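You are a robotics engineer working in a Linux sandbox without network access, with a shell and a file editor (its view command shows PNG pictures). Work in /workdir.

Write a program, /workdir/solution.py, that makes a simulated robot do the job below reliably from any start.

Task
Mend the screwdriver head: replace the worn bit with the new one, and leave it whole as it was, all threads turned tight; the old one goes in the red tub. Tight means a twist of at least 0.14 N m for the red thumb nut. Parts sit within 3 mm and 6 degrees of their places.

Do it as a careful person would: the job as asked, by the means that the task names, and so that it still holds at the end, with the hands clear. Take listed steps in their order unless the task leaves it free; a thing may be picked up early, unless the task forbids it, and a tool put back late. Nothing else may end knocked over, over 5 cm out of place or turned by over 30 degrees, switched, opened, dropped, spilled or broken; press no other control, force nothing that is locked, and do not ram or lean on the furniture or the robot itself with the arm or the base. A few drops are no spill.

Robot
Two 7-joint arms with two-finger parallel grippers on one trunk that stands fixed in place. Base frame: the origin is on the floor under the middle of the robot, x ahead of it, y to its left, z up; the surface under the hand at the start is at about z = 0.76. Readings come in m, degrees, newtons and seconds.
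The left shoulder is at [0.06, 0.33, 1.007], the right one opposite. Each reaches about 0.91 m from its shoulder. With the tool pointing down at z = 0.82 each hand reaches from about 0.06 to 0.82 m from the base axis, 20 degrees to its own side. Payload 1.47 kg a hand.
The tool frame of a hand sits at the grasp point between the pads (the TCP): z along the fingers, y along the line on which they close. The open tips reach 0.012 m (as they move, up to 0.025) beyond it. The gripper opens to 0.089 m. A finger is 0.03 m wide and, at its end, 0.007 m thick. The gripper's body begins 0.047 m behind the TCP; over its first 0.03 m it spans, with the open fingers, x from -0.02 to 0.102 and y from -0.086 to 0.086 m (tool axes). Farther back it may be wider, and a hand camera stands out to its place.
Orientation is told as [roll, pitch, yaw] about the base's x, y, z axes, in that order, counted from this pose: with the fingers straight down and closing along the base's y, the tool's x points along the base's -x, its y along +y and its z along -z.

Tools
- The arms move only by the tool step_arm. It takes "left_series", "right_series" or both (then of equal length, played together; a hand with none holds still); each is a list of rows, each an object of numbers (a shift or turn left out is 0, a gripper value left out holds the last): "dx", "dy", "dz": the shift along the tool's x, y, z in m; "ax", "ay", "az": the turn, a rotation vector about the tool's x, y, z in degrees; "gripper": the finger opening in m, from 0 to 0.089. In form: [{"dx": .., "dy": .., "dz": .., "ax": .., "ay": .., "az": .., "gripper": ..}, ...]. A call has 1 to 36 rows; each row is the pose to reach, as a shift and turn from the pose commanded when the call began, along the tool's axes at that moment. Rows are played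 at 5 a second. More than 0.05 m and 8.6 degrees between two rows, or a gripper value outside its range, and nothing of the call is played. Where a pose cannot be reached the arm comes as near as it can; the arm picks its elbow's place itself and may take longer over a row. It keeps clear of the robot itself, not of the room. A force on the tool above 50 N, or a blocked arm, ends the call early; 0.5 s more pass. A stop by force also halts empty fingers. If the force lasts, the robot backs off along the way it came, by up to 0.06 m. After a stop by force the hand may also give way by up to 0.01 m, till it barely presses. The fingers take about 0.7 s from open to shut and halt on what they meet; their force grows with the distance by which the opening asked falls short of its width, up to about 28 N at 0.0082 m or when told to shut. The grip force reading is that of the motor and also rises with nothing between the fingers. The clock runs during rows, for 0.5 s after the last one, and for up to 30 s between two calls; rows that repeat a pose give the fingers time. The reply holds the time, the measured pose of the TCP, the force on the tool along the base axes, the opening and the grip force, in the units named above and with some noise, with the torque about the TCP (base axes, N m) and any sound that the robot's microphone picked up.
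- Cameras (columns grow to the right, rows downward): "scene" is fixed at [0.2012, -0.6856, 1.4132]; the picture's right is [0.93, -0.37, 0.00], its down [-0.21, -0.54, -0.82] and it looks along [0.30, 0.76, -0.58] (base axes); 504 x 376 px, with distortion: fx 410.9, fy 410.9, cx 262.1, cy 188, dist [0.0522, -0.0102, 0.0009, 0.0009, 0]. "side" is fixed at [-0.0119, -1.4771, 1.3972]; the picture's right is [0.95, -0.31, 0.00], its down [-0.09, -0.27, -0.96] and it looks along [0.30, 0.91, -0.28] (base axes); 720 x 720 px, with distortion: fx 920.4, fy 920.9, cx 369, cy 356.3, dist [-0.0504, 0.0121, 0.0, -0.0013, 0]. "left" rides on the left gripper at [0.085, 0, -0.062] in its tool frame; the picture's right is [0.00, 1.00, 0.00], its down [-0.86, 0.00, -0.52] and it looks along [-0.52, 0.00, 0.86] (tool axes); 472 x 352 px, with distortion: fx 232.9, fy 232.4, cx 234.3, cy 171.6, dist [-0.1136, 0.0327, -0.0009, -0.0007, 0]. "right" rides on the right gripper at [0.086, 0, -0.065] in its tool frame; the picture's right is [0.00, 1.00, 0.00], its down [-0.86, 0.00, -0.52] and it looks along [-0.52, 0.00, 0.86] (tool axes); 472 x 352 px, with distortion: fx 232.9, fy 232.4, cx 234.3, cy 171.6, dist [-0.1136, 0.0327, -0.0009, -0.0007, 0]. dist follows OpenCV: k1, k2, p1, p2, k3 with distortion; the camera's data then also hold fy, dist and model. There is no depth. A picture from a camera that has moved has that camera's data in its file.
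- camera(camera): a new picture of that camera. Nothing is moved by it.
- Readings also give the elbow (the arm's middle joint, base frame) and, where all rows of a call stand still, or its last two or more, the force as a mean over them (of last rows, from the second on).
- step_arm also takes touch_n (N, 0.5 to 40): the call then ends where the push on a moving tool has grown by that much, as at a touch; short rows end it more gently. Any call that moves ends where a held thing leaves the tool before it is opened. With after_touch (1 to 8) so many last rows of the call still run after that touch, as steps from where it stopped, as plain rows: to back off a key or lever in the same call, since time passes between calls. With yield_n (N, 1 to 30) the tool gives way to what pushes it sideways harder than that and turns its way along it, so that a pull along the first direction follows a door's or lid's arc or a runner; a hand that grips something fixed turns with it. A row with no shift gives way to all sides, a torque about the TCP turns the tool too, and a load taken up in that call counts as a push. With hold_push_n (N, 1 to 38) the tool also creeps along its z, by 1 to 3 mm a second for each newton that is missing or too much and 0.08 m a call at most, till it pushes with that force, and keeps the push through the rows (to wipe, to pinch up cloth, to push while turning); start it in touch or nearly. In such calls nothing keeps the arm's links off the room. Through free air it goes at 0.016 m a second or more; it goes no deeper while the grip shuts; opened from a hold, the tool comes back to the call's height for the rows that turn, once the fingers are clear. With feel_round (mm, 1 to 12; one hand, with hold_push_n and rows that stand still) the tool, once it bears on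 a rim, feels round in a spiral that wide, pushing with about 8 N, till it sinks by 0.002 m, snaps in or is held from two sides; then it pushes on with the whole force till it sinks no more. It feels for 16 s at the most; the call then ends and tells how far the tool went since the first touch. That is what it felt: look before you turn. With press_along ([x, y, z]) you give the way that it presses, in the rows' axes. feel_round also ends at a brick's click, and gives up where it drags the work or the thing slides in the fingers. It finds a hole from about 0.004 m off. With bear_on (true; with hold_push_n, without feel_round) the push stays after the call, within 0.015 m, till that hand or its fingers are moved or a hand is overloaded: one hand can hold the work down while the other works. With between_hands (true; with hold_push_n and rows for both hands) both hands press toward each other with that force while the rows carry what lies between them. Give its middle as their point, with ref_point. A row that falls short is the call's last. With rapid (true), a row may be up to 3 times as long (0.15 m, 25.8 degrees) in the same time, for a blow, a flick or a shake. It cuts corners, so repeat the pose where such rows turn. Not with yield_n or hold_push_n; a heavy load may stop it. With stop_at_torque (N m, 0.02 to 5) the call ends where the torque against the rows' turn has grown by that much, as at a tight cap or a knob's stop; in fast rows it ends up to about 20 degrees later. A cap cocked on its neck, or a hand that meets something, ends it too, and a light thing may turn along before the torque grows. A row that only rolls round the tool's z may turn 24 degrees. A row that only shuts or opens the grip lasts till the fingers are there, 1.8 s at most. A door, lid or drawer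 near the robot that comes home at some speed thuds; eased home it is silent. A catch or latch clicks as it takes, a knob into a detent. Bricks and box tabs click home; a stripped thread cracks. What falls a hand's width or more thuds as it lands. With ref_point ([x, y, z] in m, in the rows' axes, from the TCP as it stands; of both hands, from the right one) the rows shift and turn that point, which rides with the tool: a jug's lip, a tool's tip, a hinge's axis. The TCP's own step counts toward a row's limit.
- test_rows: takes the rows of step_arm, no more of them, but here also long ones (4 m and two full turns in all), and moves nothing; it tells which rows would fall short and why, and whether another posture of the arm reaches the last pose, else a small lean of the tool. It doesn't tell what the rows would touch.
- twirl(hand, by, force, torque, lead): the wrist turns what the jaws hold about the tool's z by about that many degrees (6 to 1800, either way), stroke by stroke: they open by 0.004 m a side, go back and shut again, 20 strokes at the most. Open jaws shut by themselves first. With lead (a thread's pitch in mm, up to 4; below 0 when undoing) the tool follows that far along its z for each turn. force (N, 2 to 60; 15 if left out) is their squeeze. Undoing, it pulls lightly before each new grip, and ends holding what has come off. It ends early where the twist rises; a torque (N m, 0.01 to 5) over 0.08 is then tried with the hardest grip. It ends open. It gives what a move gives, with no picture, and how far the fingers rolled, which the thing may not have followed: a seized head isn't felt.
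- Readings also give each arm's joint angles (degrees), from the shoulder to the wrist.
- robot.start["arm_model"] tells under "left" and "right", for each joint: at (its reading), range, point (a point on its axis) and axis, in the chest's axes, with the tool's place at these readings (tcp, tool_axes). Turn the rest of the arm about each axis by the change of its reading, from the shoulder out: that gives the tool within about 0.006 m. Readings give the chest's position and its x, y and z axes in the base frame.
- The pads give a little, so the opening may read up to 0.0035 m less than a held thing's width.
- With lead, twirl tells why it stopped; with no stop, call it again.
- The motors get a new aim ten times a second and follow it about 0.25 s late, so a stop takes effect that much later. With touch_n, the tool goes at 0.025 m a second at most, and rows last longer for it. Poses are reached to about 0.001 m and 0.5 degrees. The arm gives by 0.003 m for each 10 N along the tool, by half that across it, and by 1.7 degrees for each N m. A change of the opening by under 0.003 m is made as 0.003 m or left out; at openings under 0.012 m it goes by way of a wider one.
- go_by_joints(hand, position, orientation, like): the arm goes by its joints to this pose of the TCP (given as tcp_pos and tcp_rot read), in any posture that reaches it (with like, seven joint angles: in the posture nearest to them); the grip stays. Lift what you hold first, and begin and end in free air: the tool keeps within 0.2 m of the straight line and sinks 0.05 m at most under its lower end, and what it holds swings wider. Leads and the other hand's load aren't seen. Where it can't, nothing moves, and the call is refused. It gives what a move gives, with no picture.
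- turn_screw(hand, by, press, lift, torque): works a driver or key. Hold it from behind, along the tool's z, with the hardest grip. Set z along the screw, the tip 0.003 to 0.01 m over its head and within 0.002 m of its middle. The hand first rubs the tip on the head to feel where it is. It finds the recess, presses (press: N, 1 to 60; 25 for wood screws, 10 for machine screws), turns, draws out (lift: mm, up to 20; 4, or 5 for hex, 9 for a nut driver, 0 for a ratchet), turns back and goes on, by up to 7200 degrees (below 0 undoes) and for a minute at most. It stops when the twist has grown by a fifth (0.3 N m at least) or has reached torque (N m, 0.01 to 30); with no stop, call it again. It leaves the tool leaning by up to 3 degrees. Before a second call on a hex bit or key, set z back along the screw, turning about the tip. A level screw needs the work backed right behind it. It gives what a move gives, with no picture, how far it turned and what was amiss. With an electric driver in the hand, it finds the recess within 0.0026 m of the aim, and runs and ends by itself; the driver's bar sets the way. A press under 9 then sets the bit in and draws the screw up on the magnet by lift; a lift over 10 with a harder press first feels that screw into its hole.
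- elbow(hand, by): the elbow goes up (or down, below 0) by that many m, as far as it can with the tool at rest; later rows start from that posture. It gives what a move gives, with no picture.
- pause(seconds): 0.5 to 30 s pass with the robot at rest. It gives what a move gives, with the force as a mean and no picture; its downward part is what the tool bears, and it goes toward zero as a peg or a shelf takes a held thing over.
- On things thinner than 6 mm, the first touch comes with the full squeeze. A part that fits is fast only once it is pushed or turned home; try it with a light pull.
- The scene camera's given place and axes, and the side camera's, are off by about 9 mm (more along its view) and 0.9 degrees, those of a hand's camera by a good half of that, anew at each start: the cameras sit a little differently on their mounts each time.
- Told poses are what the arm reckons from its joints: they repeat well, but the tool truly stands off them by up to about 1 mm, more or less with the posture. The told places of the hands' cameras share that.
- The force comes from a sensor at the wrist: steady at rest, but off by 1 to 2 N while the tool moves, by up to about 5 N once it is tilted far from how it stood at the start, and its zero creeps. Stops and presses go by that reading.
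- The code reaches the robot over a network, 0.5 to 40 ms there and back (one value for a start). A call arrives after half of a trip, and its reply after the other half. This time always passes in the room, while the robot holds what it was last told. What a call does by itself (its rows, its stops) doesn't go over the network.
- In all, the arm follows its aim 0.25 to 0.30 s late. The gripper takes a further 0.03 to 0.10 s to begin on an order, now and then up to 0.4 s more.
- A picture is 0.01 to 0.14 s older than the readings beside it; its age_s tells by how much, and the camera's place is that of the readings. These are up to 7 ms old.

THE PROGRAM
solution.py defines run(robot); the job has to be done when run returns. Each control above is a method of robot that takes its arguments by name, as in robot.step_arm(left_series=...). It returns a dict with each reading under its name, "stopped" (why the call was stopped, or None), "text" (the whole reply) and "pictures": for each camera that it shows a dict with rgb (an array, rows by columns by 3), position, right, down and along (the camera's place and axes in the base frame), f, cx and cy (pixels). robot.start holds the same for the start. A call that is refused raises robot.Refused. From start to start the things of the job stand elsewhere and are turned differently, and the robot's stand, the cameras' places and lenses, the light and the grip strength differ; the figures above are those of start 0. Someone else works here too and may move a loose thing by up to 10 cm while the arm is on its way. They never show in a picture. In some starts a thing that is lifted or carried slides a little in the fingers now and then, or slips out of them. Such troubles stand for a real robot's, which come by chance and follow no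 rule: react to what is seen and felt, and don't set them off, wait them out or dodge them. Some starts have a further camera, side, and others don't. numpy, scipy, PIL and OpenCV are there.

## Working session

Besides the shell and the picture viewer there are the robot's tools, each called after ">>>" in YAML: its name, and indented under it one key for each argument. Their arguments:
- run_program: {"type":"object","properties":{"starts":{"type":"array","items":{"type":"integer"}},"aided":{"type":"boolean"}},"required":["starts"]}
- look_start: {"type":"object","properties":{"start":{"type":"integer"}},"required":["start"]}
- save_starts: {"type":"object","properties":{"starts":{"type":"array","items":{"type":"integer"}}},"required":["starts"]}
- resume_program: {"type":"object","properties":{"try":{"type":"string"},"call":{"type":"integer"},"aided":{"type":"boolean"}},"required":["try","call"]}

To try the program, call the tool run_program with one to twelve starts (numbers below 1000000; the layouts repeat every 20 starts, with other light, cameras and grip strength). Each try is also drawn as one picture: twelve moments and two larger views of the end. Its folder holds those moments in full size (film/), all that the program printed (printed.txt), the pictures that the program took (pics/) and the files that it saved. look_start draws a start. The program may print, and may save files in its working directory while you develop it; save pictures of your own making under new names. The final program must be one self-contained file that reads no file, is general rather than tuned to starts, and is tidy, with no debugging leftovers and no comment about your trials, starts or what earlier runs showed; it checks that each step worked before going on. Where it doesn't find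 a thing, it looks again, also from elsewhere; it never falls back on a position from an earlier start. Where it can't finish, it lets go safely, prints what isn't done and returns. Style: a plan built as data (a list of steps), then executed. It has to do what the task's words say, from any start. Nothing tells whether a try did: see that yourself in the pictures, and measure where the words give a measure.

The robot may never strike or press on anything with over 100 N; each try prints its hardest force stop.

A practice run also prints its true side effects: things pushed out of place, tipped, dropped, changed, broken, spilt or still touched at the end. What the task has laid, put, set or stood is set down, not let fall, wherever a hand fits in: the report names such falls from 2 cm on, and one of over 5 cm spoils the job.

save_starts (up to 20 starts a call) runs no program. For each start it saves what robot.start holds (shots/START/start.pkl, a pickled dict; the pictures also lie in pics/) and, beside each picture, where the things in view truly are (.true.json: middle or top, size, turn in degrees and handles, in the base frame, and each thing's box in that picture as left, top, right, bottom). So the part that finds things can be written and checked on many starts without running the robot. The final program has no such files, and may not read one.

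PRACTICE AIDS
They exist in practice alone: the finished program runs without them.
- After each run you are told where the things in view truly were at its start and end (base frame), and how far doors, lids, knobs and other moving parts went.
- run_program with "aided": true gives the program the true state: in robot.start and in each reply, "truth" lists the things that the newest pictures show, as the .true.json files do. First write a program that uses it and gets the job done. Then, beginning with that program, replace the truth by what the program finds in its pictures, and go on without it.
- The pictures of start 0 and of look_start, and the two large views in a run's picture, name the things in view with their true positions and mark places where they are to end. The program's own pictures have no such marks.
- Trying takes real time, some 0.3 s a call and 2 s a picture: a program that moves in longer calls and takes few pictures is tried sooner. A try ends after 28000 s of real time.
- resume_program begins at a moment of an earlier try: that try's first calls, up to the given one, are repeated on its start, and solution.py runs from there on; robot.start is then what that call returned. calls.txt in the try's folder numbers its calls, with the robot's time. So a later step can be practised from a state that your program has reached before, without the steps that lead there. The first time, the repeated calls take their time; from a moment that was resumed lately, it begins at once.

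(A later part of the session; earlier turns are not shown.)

```bash
cd /workdir; cat src/c_stand.py src/d_bench.py src/e_parts.py
```

```text
# ---------------------------------------------------------------- the service stand

STUD_OUT, STUD_TOP, BASE_TOP = 0.04, 0.8985, 0.776
SCREWS = [(x * 0.062, y * 0.042, 0.7775) for x in (-1, 1) for y in (-1, 1)]
MARK = (0.0, -0.043, BASE_TOP)


@dataclass
class Stand:
    """Its x runs through the two studs; the yellow mark lies toward its -y."""
    middle: np.ndarray
    yaw: float

    def point(self, x, y, z):
        x, y, z = (np.asarray(v, float)[..., None] for v in np.broadcast_arrays(x, y, z))
        return at(self.middle, 0) + x * heading(self.yaw) + y * heading(self.yaw + 90) + z * UP


def find_stand(pictures):
    """The stand's blue base; which way round it lies is left open."""
    found = []
    for picture in pictures:
        for blob in blobs(ndimage.binary_closing(picture.blue, disc(3)), 1200):
            middle, length, width, yaw = rectangle(picture.on_level(blob, BASE_TOP - 0.002))
            misfit = abs(length - 0.15) + abs(width - 0.11)
            if misfit < 0.02:
                found.append((misfit + 0.03 * apart(middle, picture.place), Stand(middle, yaw)))
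    return min(found, key=lambda f: f[0])[1] if found else None


def pale_dot(picture, ground, contrast, point, radius, search):
    """The middle pixel of a small pale dot that a coloured ground surrounds, near where a point shows."""
    guess, scale = picture.project(point), picture.scale(point)
    found = []
    around = cv2.morphologyEx(contrast, cv2.MORPH_CLOSE, disc(radius * scale + 3).astype(np.uint8))
    for blob in blobs(ndimage.binary_fill_holes(ground) & (contrast < 0.55 * around), 2):
        off = np.linalg.norm(blob.mean(0) - guess)
        if off < search * scale and 0.25 < len(blob) / (np.pi * (radius * scale) ** 2) < 2.5:
            found.append((off, *blob.mean(0)))
    if not found:
        return None
    middle = np.array(min(found)[1:])
    rows, columns = np.indices(picture.shape)
    for _ in range(2):
        reach = np.hypot(columns - middle[0], rows - middle[1]) - radius * scale
        inner, ring = reach < 1.5, (reach >= 1.5) & (reach < 3)
        level = np.median(contrast[ring])
        weight = np.clip((level - contrast[inner]) / level - 0.15, 0, 0.55)
        middle = np.array([columns[inner], rows[inner]]) @ weight / max(weight.sum(), 1e-6)
    return middle


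def stand_marks(picture, stand, search):
    """The screw heads and stud ends that a picture shows, as (picture, spot on the stand, pixel)."""
    redness = (picture.r - picture.g) / (picture.r + picture.g)
    blueness = (picture.b - picture.r) / (picture.b + picture.r)
    marks = [((x, 0, STUD_TOP), picture.red, redness, 0.0025) for x in (-STUD_OUT, STUD_OUT)]
    marks += [(spot, picture.blue, blueness, 0.004) for spot in SCREWS]
    pixels = [pale_dot(picture, ground, contrast, stand.point(*spot), radius, search) for spot, ground, contrast, radius in marks]
    return [(picture, mark[0], pixel) for mark, pixel in zip(marks, pixels) if pixel is not None]


def stand_shift(picture, stand):
    """How far the stand's screw heads lie from where they were; None if too few of them show."""
    shifts = [picture.on_level(pixel, spot[2]) - stand.point(*spot)
              for _, spot, pixel in stand_marks(picture, stand, 0.005) if spot in SCREWS]
    return float(np.median(np.linalg.norm(shifts, axis=1))) if len(shifts) >= 2 else None


def calibrate(pictures, stand, mount, doubt):
    """Fit the stand's place and the camera's seat on the hand, known to within doubt, to views from all round."""
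    along = np.linspace(-0.02, 0.02, 5)
    yellow = [sum(p.sample(ndimage.binary_dilation(p.yellow, disc(5)), stand.point(along, side * MARK[1], MARK[2])).sum()
                  for p in pictures) for side in (1, -1)]
    yaw = stand.yaw + (180 if yellow[1] > yellow[0] else 0)
    state = np.r_[stand.middle, np.radians(yaw), mount]

    def unpack(values):
        for picture in pictures:
            picture.remount(values[3:])
        return Stand(values[:2], float(np.degrees(values[2])))

    def misses(values, marks):
        guess = unpack(values)
        return np.array([picture.project(guess.point(*spot)) - pixel for picture, spot, pixel in marks])

    def cost(values, marks):
        return np.r_[misses(values, marks).ravel(), (values[3:] - mount) / (doubt * np.repeat([1, 2], 3))]

    for search in (0.025, 0.004):
        guess = unpack(state)
        marks = [mark for picture in pictures for mark in stand_marks(picture, guess, search)]
        if len(marks) < 10:
            raise Trouble("too little of the stand can be made out")
        state = least_squares(cost, state, args=(marks,), loss="soft_l1", f_scale=0.5, x_scale=0.01).x
    if np.median(np.linalg.norm(misses(state, marks), axis=1)) > 1.2:
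        raise Trouble("the views of the stand do not agree")
    calibrate.debug = (marks, misses(state, marks))  #DBG
    return unpack(state), state[3:]

# ---------------------------------------------------------------- the bench

CELL = 0.003
GRID = np.stack(np.meshgrid(np.arange(0.15, 0.84, CELL), np.arange(-0.70, 0.48, CELL), [BENCH], indexing="ij"), -1)[:, :, 0]
TUB_RIM, TUB_FLOOR, PLATE_TOP = 0.794, 0.764, 0.766


def from_cells(point):
    return np.linalg.norm(GRID[..., :2] - point[:2], axis=-1)


def inside(point, middle, yaw, length, width):
    off = at(point, 0) - at(middle, 0)
    return abs(off @ heading(yaw)) < length / 2 and abs(off @ heading(yaw + 90)) < width / 2


def find_tub(pictures):
    """Middle and yaw of the red tub's rim."""
    found = []
    for picture in pictures:
        for blob in blobs(picture.red, 1200):
            middle, length, width, yaw = rectangle(picture.on_level(blob, TUB_RIM - 0.002))
            misfit = abs(length - 0.125) + abs(width - 0.092)
            if misfit < 0.025:
                found.append((misfit + 0.02 * apart(middle, picture.place), middle, yaw))
    return min(found, key=lambda f: f[0])[1:] if found else None


def find_plate(pictures):
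    """Middle of the new bit's stand: a white square with a green bush on it."""
    found = []
    for picture in pictures:
        lightness = picture.rgb.min(-1)
        for level in (150, 180, 210):
            white = ndimage.binary_opening(picture.white & (lightness > level), disc(1))
            for blob in blobs(white, 300):
                points = picture.on_level(blob, PLATE_TOP)
                middle, length, width, _ = rectangle(points)
                if 0.053 < width and length < 0.068:
                    turns = np.array([heading(a) for a in range(0, 360, 30)])
                    bush = picture.sample(picture.green, at(middle, 0.777) + 0.007 * turns).mean()
                    rim = picture.sample(white, at(middle, PLATE_TOP) + 0.025 * turns).mean()
                    if bush > 0.4 and rim > 0.7:
                        found.append((abs(length - 0.06) + abs(width - 0.06), middle))
    return min(found, key=lambda f: f[0])[1] if found else None


def map_bench(pictures):
    """Two masks over GRID: the bench top behind its front edge, and where that is bare."""
    seen = np.max([p.sample(p.mat, GRID) for p in pictures], axis=0) > 0.5
    seen = ndimage.binary_closing(ndimage.binary_opening(seen, disc(2)), disc(3))
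    padded = np.pad(seen, ((100, 100), (0, 0))).astype(float)
    columns = np.arange(seen.shape[1])
    edges = [np.round(first + slope * (columns - columns.mean())).astype(int)
             for first in range(100) for slope in np.arange(-0.25, 0.25, 0.01)]
    edge = max(edges, key=lambda e: sum(padded[e + 100 + k, columns].sum() - padded[e + 99 - k, columns].sum()
                                        for k in (0, 3, 6)))
    top = np.arange(seen.shape[0])[:, None] >= edge
    return top, seen & top


def patch(middle, yaw, length, width, top):
    """Upright columns (x, y, top) that fill a rectangle."""
    x, y = np.meshgrid(*(np.linspace(-side / 2, side / 2, int(side / 0.006) + 2) for side in (length, width)))
    return Stand(middle, yaw).point(x.ravel(), y.ravel(), top)


def tub_rim(middle, yaw):
    return np.vstack([patch(at(middle, 0) + side * 0.0595 * heading(yaw), yaw, 0.006, 0.092, TUB_RIM) for side in (-1, 1)]
                     + [patch(at(middle, 0) + side * 0.043 * heading(yaw + 90), yaw, 0.125, 0.006, TUB_RIM) for side in (-1, 1)])


def hand_clearance(columns, tcp, yaw, pitch, opening, sight=None):
    """The least gap between the columns and the hand, taken as a set of balls, or its camera's line of sight."""
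    balls = [(x, side * (opening / 2 + out), z, radius) for side in (-1, 1) for x in (-0.008, 0.008)
             for out, z, radius in ((0.003, 0.019, 0.006), (0.005, 0.005, 0.007), (0.008, -0.01, 0.009), (0.014, -0.028, 0.012))]
    balls += [(0, y, -0.065, 0.022) for y in (-0.055, -0.028, 0, 0.028, 0.055)]
    balls += [(x, y, -0.068, 0.023) for x in (0.04, 0.08) for y in (-0.015, 0.015)]
    balls += [(0, 0, -z, 0.055) for z in (0.12, 0.17, 0.22, 0.27)]
    balls, axes = np.array(balls), tool_axes(yaw, pitch)
    middles, radii = tcp + balls[:, :3] @ axes.T, balls[:, 3]
    if sight is not None:
        middles = np.vstack([middles, np.linspace(tcp + axes @ CAMERA, sight, 6)[1:3]])
        radii = np.r_[radii, 0, 0]
    near = columns[np.linalg.norm(columns[:, :2] - tcp[:2], axis=1) < 0.1 + apart(tcp, tcp - 0.27 * axes[:, 2]) + 0.06]
    gaps = middles[:, None] - near[None]
    gaps[..., 2] = np.maximum(gaps[..., 2], 0)
    return float((np.linalg.norm(gaps, axis=-1).min(1, initial=1.0) - radii).min())

# ---------------------------------------------------------------- the parts

@dataclass
class Sighting:
    """How a loose part rests: its middle, the way to its top end, and for the yoke its yaw."""
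    middle: np.ndarray
    axis: np.ndarray
    yaw: float = 0.0
    fit: float = 0.0

    @property
    def lying(self):
        return abs(self.axis[2]) < 0.5


@dataclass
class Part:
    name: str
    kind: str
    looks: tuple      # the masks of a Picture that show it
    radius: float
    height: float
    seat: float       # height of its foot on the stand
    entry: float      # height at which its foot meets what it goes on or in
    grip: float       # height of the TCP over its foot when it is held
    width: float      # what the jaws read on it
    shoulder: tuple   # jaw opening with which the fingertips land on it, and how far over its foot
    lit: float = 1.0  # the upper share of its height that shows in those masks when it stands
    out: float = 0.0  # where it sits along the stand
    where: str = "stand"  # or "bush", "hand", "bench", "tub", "lost"
    seen: Sighting = None


def make_parts():
    nut = ("nut", ("red",), 0.0108, 0.012, 0.885, 0.899, 0.027, 0.0213, (0.01, 0.012), 0.25)
    bit = ("bit", ("warm",), 0.0027, 0.068, 0.825, 0.839, 0.05, 0.004, (0.0, 0.068))
    parts = (Part("first nut", *nut, out=STUD_OUT),
             Part("second nut", *nut, out=-STUD_OUT),
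             Part("yoke", "yoke", ("blue",), 0.052, 0.048, 0.873, 0.899, 0.04, 0.016, (0.03, 0.012)),
             Part("barrel", "barrel", ("warm",), 0.0128, 0.05, 0.823, 0.893, 0.042, 0.0248, (0.017, 0.05), 0.85),
             Part("spring", "spring", ("glint", "wiry"), 0.007, 0.019, 0.851, 0.893, 0.0275, 0.0135, (0.008, 0.019)),
             Part("collar", "collar", ("black",), 0.0094, 0.022, 0.829, 0.893, 0.0275, 0.0184, (0.008, 0.022)),
             Part("worn bit", *bit),
             Part("new bit", *bit, where="bush"))
    return {part.name: part for part in parts}


def hull(pixels):
    return cv2.convexHull(np.asarray(pixels, np.float32))


def hull_middle(polygon):
    moments = cv2.moments(polygon)
    return np.array([moments["m10"], moments["m01"]]) / max(moments["m00"], 1e-6)


def outline(picture, part, middle, axis):
    """How a round part shows in a picture."""
    across = np.cross(axis, UP) if abs(axis[2]) < 0.5 else heading(0)
    turns = np.linspace(0, 2 * np.pi, 20, endpoint=False)[:, None]
    ring = middle + part.radius * (np.cos(turns) * across + np.sin(turns) * np.cross(axis, across))
    top = ring + axis * part.height / 2
    return hull(picture.project(np.vstack([top, top - axis * part.height * (part.lit if axis[2] else 1)])))


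def cross_fix(pictures, points):
    """One point from several views of it, each trusted across its line of sight and hardly along it."""
    sights = [heading(bearing(point - picture.place)) for picture, point in zip(pictures, points)]
    weights = [np.eye(3) - 0.95 * np.outer(sight, sight) for sight in sights]
    return np.linalg.solve(sum(weights), sum(weight @ point for weight, point in zip(weights, points)))


def fit_round(part, views, level):
    """The resting pose that best explains a part's outlines; views are (picture, outline)."""
    def attempt(axis):
        z = level + (part.height / 2 if axis[2] else part.radius)
        middles = []
        for picture, shape in views:
            target = picture.on_level(hull_middle(shape), z)
            middles.append(2 * target - picture.on_level(hull_middle(outline(picture, part, target, axis)), z))
        middle, fits = cross_fix([picture for picture, _ in views], middles), []
        for picture, shape in views:
            model = outline(picture, part, middle, axis)
            shared = max(cv2.intersectConvexConvex(model, shape)[0], 0.0)
            fits.append(shared / (cv2.contourArea(model) + cv2.contourArea(shape) - shared))
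        return Sighting(middle, axis, fit=float(np.mean(fits)))

    def best(sightings):
        return max(sightings, key=lambda sighting: sighting.fit)

    lying = best(attempt(heading(angle)) for angle in range(0, 180, 10))
    lying = best(attempt(heading(bearing(lying.axis) + angle)) for angle in np.arange(-6, 6.1, 1.5))
    upright = attempt(UP)
    fit_round.debug = (upright.fit, lying.fit)  #DBG
    return upright if upright.fit > lying.fit - 0.02 else lying


def spot_part(picture, part, level_at):
    """All that may be this part in a picture, as (sighting, outline, pixels)."""
    found = []
    corners = np.array([(-0.4, -0.4), (-0.4, 0.4), (0.4, -0.4), (0.4, 0.4)])
    for look in part.looks:
        mask = getattr(picture, look)
        if part.kind != "bit":
            mask = ndimage.binary_opening(ndimage.binary_fill_holes(mask), disc(1))
        for blob in blobs(mask, 12):
            rough = picture.on_level(blob.mean(0), BENCH + 0.012)
            level, area = level_at(rough), len(blob) / picture.scale(rough) ** 2
            if level is None or (look == "warm" and picture.red[tuple(blob.T[::-1].astype(int))].mean() > 0.6 and part.kind != "bit"):
                continue
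            if part.kind == "yoke":
                if 1.5e-5 < area < 2.5e-4:
                    found.append((Sighting(picture.on_level(blob.mean(0), level + 0.018), UP, fit=0.8), None, blob))
                continue
            shape = hull((blob[:, None] + corners).reshape(-1, 2))
            faces = (np.pi * part.radius ** 2, 2 * part.radius * part.height)
            if 0.4 * min(faces) < area < 2.5 * sum(faces) and len(blob) > 0.55 * cv2.contourArea(shape):
                sighting = fit_round(part, [(picture, shape)], level)
                if sighting.fit > (0.45 if part.kind == "bit" else 0.62):
                    found.append((sighting, shape, blob))
    return found


def fit_yoke(pictures, near, level):
    """The yoke, flat on its plate: two dark holes, and the blue cap to one side of them."""
    poses = []
    for picture in pictures:
        ground = cv2.morphologyEx(picture.b, cv2.MORPH_CLOSE, disc(7).astype(np.uint8))
        depth = np.where(ground > 105, 1 - picture.b / ground, 0)
        holes = []
        for blob in blobs(depth > 0.4, 4):
            point = picture.on_level(np.average(blob, axis=0, weights=depth[tuple(blob.T[::-1].astype(int))]), level + 0.012)
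            if apart(point, near) < 0.08 and 0.5e-5 < len(blob) / picture.scale(point) ** 2 < 5e-5:
                holes.append(point)
        for a, b in itertools.permutations(holes, 2):
            yoke = Stand((a + b) / 2, bearing(a - b))
            cap = picture.sample(picture.blue, yoke.point(0, np.linspace(-0.029, -0.023, 4), level + 0.018)).max()
            if abs(apart(a, b) - 2 * STUD_OUT) < 0.0016 and cap > 0.5:
                poses.append((picture, yoke.middle, heading(yoke.yaw)))
    if not poses or np.ptp([np.r_[middle, 0.04 * way] for _, middle, way in poses], axis=0).max() > 0.003:
        return None
    seen_in, middles, ways = zip(*poses)
    return Sighting(at(cross_fix(seen_in, middles), level + 0.024), UP, bearing(sum(ways)), 1.0)


def fit_part(part, pictures, near, level_at):
    """How a part rests near a place, from close views of it; None if they do not show it there."""
    if part.kind == "yoke":
        return fit_yoke(pictures, near, level_at(near) or BENCH)
    views = []
    for picture in pictures:
        found = [(sighting.fit, shape) for sighting, shape, _ in spot_part(picture, part, level_at)
                 if apart(sighting.middle, near) < 0.02]
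        if not found:
            return None
        views.append((picture, max(found, key=lambda f: f[0])[1]))
    sighting = fit_round(part, views, level_at(near) or BENCH)
    return sighting if sighting.fit > (0.45 if part.kind == "bit" else 0.7) else None


def bore_up(pictures, part, sighting):
    """Whether the standing collar shows its wide bore in place of the small hole."""
    turns = np.array([heading(angle) for angle in range(0, 360, 20)])
    top = sighting.middle + UP * part.height / 2
    inner, outer = (np.array([np.median(picture.sample(picture.r, top + radius * turns)) for picture in pictures])
                    for radius in (0.0048, 0.0078))
    bore_up.debug = inner / outer  #DBG
    return np.mean(inner / outer) < 0.62


def bit_in_tub(picture, middle, yaw):
    """Whether a thin dark thing lies on the tub's floor."""
    ground = cv2.morphologyEx(picture.r, cv2.MORPH_CLOSE, disc(5).astype(np.uint8))
    for blob in blobs((picture.r < 0.8 * ground) & (ground > 90), 25):
        centre, length, width, _ = rectangle(picture.on_level(blob, TUB_FLOOR + 0.003))
        if length > 0.035 and width < 0.015 and inside(centre, middle, yaw, 0.1, 0.072):
            return True
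    return False
```

```bash
cd /workdir; ls runs/014_start0 | head -100 | tr '\n' ' '; echo; ls runs/018_start5 | tr '\n' ' '; echo; cat dev/lib.py dev/mont.py dev/ld.py; cat dev/x1.py; du -sh runs; df -h /workdir
```

```text
calls.txt film.png log.txt p001_wide.json p001_wide.png p002_wide.json p002_wide.png p003_wide.json p003_wide.png p004_wide.json p004_wide.png p005_cal.json p005_cal.png p006_cal.json p006_cal.png p007_cal.json p007_cal.png p008_cal.json p008_cal.png p009_cal.json p009_cal.png p010_cal.json p010_cal.png p011_check.json p011_check.png p012_spot.json p012_spot.png p013_check.json p013_check.png p014_spot.json p014_spot.png p015_check.json p015_check.png p016_spot.json p016_spot.png p017_check.json p017_check.png p018_spot.json p018_spot.png p019_check.json p019_check.png p020_spot.json p020_spot.png p021_check.json p021_check.png p022_spot.json p022_spot.png p023_check.json p023_check.png p024_check.json p024_check.png p025_wide.json p025_wide.png p026_cal.json p026_cal.png p027_cal.json p027_cal.png p028_cal.json p028_cal.png p029_cal.json p029_cal.png p030_cal.json p030_cal.png p031_cal.json p031_cal.png p032_wide.json p032_wide.png p033_wide.json p033_wide.png p034_close.json p034_close.png p035_close.json p035_close.png p036_check.json p036_check.png p037_close.json p037_close.png p038_close.json p038_close.png p039_check.json p039_check.png p040_check.json p040_check.png p041_check.json p041_check.png p042_check.json p042_check.png p043_check.json p043_check.png p044_check.json p044_check.png p045_check.json p045_check.png p046_check.json p046_check.png p047_check.json p047_check.png p048_check.json p048_check.png p049_check.json 
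calls.txt film.png printed.txt solution.py 
import sys,glob; sys.path.insert(0,'/workdir/dev')
from ld import *
_src=''.join(open(f).read() for f in sorted(glob.glob('/workdir/src/[a-y]_*.py')))
open('/workdir/dev/_all.py','w').write(_src)
from _all import *
np.set_printoptions(precision=2,suppress=True,linewidth=200)
import sys,cv2,numpy as np
# usage: mont.py out scale ncols rot files...
out,sc,nc,rot=sys.argv[1],float(sys.argv[2]),int(sys.argv[3]),int(sys.argv[4])
ims=[]
for f in sys.argv[5:]:
    crop=None
    if '@' in f: f,c=f.split('@'); crop=list(map(int,c.split(',')))
    im=cv2.imread(f)
    if crop: im=im[crop[1]:crop[3],crop[0]:crop[2]]
    if rot: im=im[::-1,::-1]
    im=cv2.resize(im,None,fx=sc,fy=sc,interpolation=cv2.INTER_CUBIC)
    cv2.putText(im,f.split('/')[-1][:-4],(3,14),0,0.5,(0,255,255),1)
    ims.append(im)
h=max(i.shape[0] for i in ims);w=max(i.shape[1] for i in ims)
ims=[cv2.copyMakeBorder(i,0,h-i.shape[0],0,w-i.shape[1],0) for i in ims]
while len(ims)%nc: ims.append(ims[0]*0)
cv2.imwrite(out,np.vstack([np.hstack(ims[i:i+nc]) for i in range(0,len(ims),nc)]))
import json,cv2,numpy as np
def load(f):
    f=f[:-4] if f.endswith('.png') else f[:-5] if f.endswith('.json') else f
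    d=json.load(open(f+'.json')); d['rgb']=cv2.imread(f+'.png')[:,:,::-1].copy(); return d
def T(d,name): return [t for t in d['read']['truth'] if t['name']==name]

def lateral(h):
    e=np.array(h.reply['right_elbow'])-SHOULDER; w=h.place-SHOULDER
    return round(float(e@heading(bearing(w)+90)),3)
def nutyaw(job,p):
    r=job.robot.camera(camera='right')
    t=min([t for t in r['truth'] if 'nut' in t['name']],key=lambda t:apart(t['centre'],p)); return t['yaw']
def exp(self):
    hand, part = self.hand, self.parts['first nut']
    tcp = self.stand.point(part.out, 0, part.seat + part.grip)
    yaw = yaw_at(tcp, 180)
    hand.travel(tcp + 0.04 * UP, yaw, opening=0.03)
    print('lat',lateral(hand),hand.joints)
    t=hand.reply['time_s']; hand.read(self.robot.elbow(hand='right',by=0.3)); print('lat',lateral(hand),hand.joints,round(hand.reply['time_s']-t,1),((hand.place-hand.aim)*1000).round(1),_extra(hand.text))
    hand.line_up(tcp + 0.017 * UP, yaw, heights=(0.008, 0))
    hand.sink(tcp[2], 5)
    n0=nutyaw(self,tcp)
    self.hold(part); hand.ease(); y0=hand.turn[2]
    def rep():
        T=[hand.torque[2]]
        for _ in range(3):
            hand.read(self.robot.pause(seconds=0.5)); T.append(hand.torque[2])
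        log('hand',round(wrap(hand.turn[2]-y0),1),'nut',wrap(nutyaw(self,tcp)-n0),'T',np.array(T),'w',hand.width,*_extra(hand.text))
    rep()
    for _ in range(6): hand.spin(3); rep()
    hand.spin(20); rep(); hand.spin(-20); rep()
    for _ in range(22):
        hand.spin(-4); s=hand.text; rep()
        if 'heard' in s: log(_extra(s))
    hand.set_jaws(0.03); rep()
    for k in range(4):
        for a in (335,25):
            hand.spin_to(yaw_at(tcp,a)); log('spin',a,lateral(hand),hand.joints)
    hand.to_height(0.97)
Job.exp=exp
PLAN=[('survey',),('exp',)]
217M	runs
Filesystem      Size  Used Avail Use% Mounted on
/dev/vda        252G  1.7G   80G   3% /
```

View /workdir/start0/pics/000_scene.png

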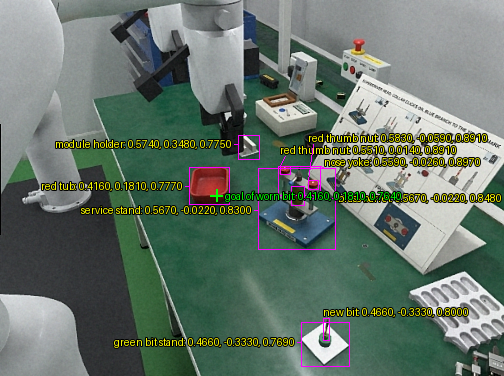

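```bash
cd /workdir; diff <(cat solution.py) runs/018_start5/solution.py | head -80; cat runs/018_start5/printed.txt | head -30; grep -n "collar" runs/014_start0/log.txt | cut -c1-260 | head -60
```

```text
1,1310c1
< """Mend the screwdriver head: take it apart, swap the worn bit for the new one, build it up again.
< 
< The right arm does the work and finds everything with its own camera.
< Lengths are in metres, angles in degrees, forces in newtons, all in the base frame.
< """
< import contextlib
< import itertools
< from dataclasses import dataclass
< 
< import cv2
< import numpy as np
< from scipy import ndimage
< from scipy.optimize import least_squares
< from scipy.spatial.transform import Rotation
< 
< UP = np.array([0.0, 0.0, 1.0])
< BENCH = 0.76
< 
< 
< class Trouble(Exception):
<     """A step did not give what it should."""
< 
< 
< def wrap(angle):
<     return (angle + 180.0) % 360.0 - 180.0
< 
< 
< def heading(angle):
<     return np.array([np.cos(np.radians(angle)), np.sin(np.radians(angle)), 0.0])
< 
< 
< def bearing(vector):
<     return float(np.degrees(np.arctan2(vector[1], vector[0])))
< 
< 
< def at(point, z):
<     return np.array([point[0], point[1], z], float)
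< 
< 
< def apart(a, b):
<     return float(np.hypot(a[0] - b[0], a[1] - b[1]))
< 
< 
< def tool_axes(yaw, pitch=0.0, roll=0.0):
<     return Rotation.from_euler("xyz", [roll, pitch, yaw], degrees=True).as_matrix() @ np.diag([-1.0, 1.0, -1.0])
< 
< 
< # ---------------------------------------------------------------- pictures
< 
< MAT_LEVEL = 105.0
< 
< 
< class Picture:
<     """A hand camera picture, as bright as any other on the mat, with its geometry."""
< 
<     def __init__(self, data, mount):
<         self.data = data
<         self.matrix = np.array([[data["f"], 0, data["cx"]], [0, data.get("fy", data["f"]), data["cy"]], [0, 0, 1.0]])
<         self.dist = np.array(data.get("dist", np.zeros(5)), float)
<         self.remount(mount)
<         rgb = cv2.GaussianBlur(np.asarray(data["rgb"], np.float32), (0, 0), 0.6)
<         r, g, b = np.moveaxis(rgb, -1, 0)
<         mat = (g > 1.3 * r) & (g > 1.1 * b) & (b > 1.1 * r) & (g > 40)
<         if mat.sum() > 2000:
<             rgb *= MAT_LEVEL / np.median(g[mat])
<         self.rgb = rgb
<         self.r, self.g, self.b = np.moveaxis(rgb + 4.0, -1, 0)
<         self.shape = self.r.shape
< 
<     def remount(self, mount):
<         """Correct the told camera place by a shift and a turn in the camera's own axes."""
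<         told = np.array([self.data["right"], self.data["down"], self.data["along"]], float).T
<         self.place = np.array(self.data["position"], float) + told @ mount[:3]
<         self.axes = told @ Rotation.from_rotvec(mount[3:]).as_matrix()
< 
<     def project(self, points):
<         local = (np.asarray(points, float) - self.place) @ self.axes
<         depth = np.maximum(local[..., 2], 1e-3)
<         x, y = local[..., 0] / depth, local[..., 1] / depth
lock? 0.8783 [1.2, 1.1, -3.9] [] []
  helix 0.8846 [-0.5, 0.6, 0.2] [] []
  up 0.8969 [-0.4, 0.6, 0.3] [] [(' stand', [0.595, -0.089, 0.83]), ('spring', [0.596, -0.089, 0.879]), ('collar', [0.595, -0.089, 0.84])]
lock? 0.8802 [-0.3, 0.5, 0.3] [] []
  helix 0.8845 [-0.3, 0.6, 0.5] [] []
  up 0.897 [-0.5, 0.3, 0.3] [] [(' stand', [0.595, -0.089, 0.83]), ('spring', [0.596, -0.089, 0.879]), ('collar', [0.595, -0.089, 0.84])]
lock? 0.8804 [-0.6, 0.6, 0.1] [] []
  helix 0.8847 [-0.4, 0.4, 0.2] [] []
  up 0.897 [-0.4, 0.7, 0.0] [] [(' stand', [0.595, -0.089, 0.83]), ('spring', [0.596, -0.089, 0.879]), ('collar', [0.595, -0.089, 0.84])]
lock? 0.8785 [1.1, 0.8, -3.7] [] []
  helix 0.8849 [-0.2, 0.6, 0.2] [] []
  up 0.8974 [-0.3, 0.7, 0.4] [] [(' stand', [0.595, -0.089, 0.83]), ('spring', [0.596, -0.089, 0.879]), ('collar', [0.595, -0.089, 0.84])]
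lock? 0.8784 [1.2, 1.3, -3.7] [] []
  helix 0.8843 [-0.4, 0.4, 0.4] [] []
  up 0.8968 [-0.3, 0.5, 0.2] [] [(' stand', [0.595, -0.089, 0.83]), ('spring', [0.596, -0.089, 0.879]), ('collar', [0.595, -0.089, 0.84])]
lock? 0.8784 [1.1, 1.2, -3.7] [] []
  helix 0.8847 [-0.3, 0.4, 0.1] [] []
  up 0.8966 [-0.4, 0.5, 0.5] [] [(' stand', [0.595, -0.089, 0.83]), ('spring', [0.596, -0.089, 0.879]), ('collar', [0.595, -0.089, 0.84])]
lock? 0.8783 [1.2, 1.2, -3.3] [] []
  helix 0.8842 [-0.3, 0.4, 0.4] [] []
  up 0.8972 [-0.4, 0.4, 0.2] [] [(' stand', [0.595, -0.089, 0.83]), ('spring', [0.596, -0.089, 0.879]), ('collar', [0.595, -0.089, 0.84])]
80:== take_off collar t336 [ 50.1 -14.4 -16.8 127.5  -4.5  66.3 -71.1]
83:  grip collar t346 [0.5669, -0.0219, 0.8566] [0.0, -0.1, -66.8] e [-0.6, 0.3, 0.1] F [-0.6, -0.7, -0.1] Tz 0.0 w 0.0181
87:  down collar -0.1 t360 [0.3389, -0.0788, 0.7875] [0.0, 0.2, -63.0] e [0.1, -0.2, 0.0] F [0.1, -0.4, -0.3] Tz 0.0 w 0.0181 stopped in row 2: TOUCH
119:== fit collar t474 [ 30.6  25.8   0.8  90.9  -0.3  63.1 -81.6]
122:  seen collar at [ 0.3391 -0.0792] -> (array([ 0.3392, -0.079 ,  0.771 ]), array([0., 0., 1.]), 0.0, 0.92) true [0.339, -0.079, 0.771] -63.0 0
123:  grip collar t491 [0.3396, -0.0794, 0.7879] [0.0, 0.0, 15.1] e [0.4, -0.4, 0.4] F [0.1, -0.6, 0.0] Tz 0.0 w 0.0184
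127:  sunk collar -1.0 t508 [0.5658, -0.0234, 0.8579] [0.3, 0.0, -66.7] e [-0.1, -0.1, 0.0] F [-0.2, -0.3, -0.1] Tz 0.01 w 0.0184 stopped in row 2: TOUCH
141:  TROUBLE the collar did not click t529 [0.5663, -0.0227, 0.8802] [-0.1, 0.1, -67.2] e [0.0, 0.1, 0.0] F [0.0, -0.6, -0.2] Tz -0.01 w 0.0076
147:  grip collar t554 [0.5659, -0.0236, 0.8574] [0.0, 0.1, -66.7] e [0.1, -0.6, -0.4] F [0.1, -0.3, 0.2] Tz 0.01 w 0.0184
152:  sunk collar -0.6 t572 [0.566, -0.0236, 0.8575] [-0.1, 0.1, -66.7] e [0.0, -0.1, 0.0] F [-0.3, -0.4, 0.1] Tz 0.02 w 0.0184 stopped in row 2: TOUCH
166:  TROUBLE the collar did not click t593 [0.5657, -0.0235, 0.88] [-0.1, 0.1, -67.2] e [-0.5, -0.6, -0.2] F [-0.1, -0.7, -0.4] Tz 0.01 w 0.0076
172:  grip collar t618 [0.5658, -0.0232, 0.8576] [0.1, 0.1, -67.1] e [0.0, -0.2, 0.1] F [-2.0, -1.5, 0.1] Tz 0.03 w 0.0188
177:  sunk collar -1.0 t636 [0.5656, -0.0232, 0.8576] [0.1, 0.1, -66.6] e [-0.2, -0.0, 0.1] F [-0.2, -0.9, 0.5] Tz 0.01 w 0.0188 stopped in row 2: TOUCH
192:  TROUBLE the collar did not click t657 [0.5656, -0.0235, 0.8802] [0.1, 0.1, -66.6] e [-0.3, -0.2, 0.1] F [0.0, -0.9, -0.5] Tz 0.02 w 0.0084
198:  grip collar t681 [0.566, -0.0229, 0.8573] [-0.3, -0.2, -66.9] e [0.2, 0.1, -0.3] F [-1.7, -2.3, 0.8] Tz 0.01 w 0.0184
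203:  sunk collar -0.9 t700 [0.5661, -0.0232, 0.8573] [-0.1, -0.1, -67.0] e [0.3, -0.1, -0.0] F [-0.3, -0.8, 0.4] Tz 0.01 w 0.0184 stopped in row 2: TOUCH
217:  TROUBLE the collar did not click t722 [0.5667, -0.0218, 0.88] [-0.1, -0.1, -67.0] e [0.1, 0.5, -0.1] F [0.2, -0.6, -0.1] Tz 0.0 w 0.0072
223:  grip collar t746 [0.5662, -0.0233, 0.8577] [0.0, 0.2, -67.0] e [0.4, -0.3, 0.0] F [-0.6, -1.0, -0.1] Tz 0.01 w 0.0184
228:  sunk collar -0.9 t764 [0.5662, -0.0236, 0.8576] [-0.2, -0.1, -67.0] e [0.3, -0.2, 0.0] F [-0.4, -0.7, 0.2] Tz 0.0 w 0.0184 stopped in row 2: TOUCH
242:  TROUBLE the collar did not click t785 [0.5657, -0.0233, 0.88] [-0.2, -0.1, -67.0] e [-0.3, -0.5, -0.2] F [-0.3, -0.9, -0.2] Tz 0.0 w 0.0072
248:  grip collar t809 [0.5653, -0.0228, 0.8575] [0.2, -0.1, -66.9] e [-0.5, 0.2, -0.2] F [-0.2, -0.8, 0.3] Tz 0.0 w 0.0184
253:  sunk collar -0.8 t827 [0.5653, -0.0225, 0.8575] [0.0, -0.1, -66.9] e [-0.3, 0.2, -0.0] F [-0.4, -0.8, 0.3] Tz 0.01 w 0.0181 stopped in row 2: TOUCH
```

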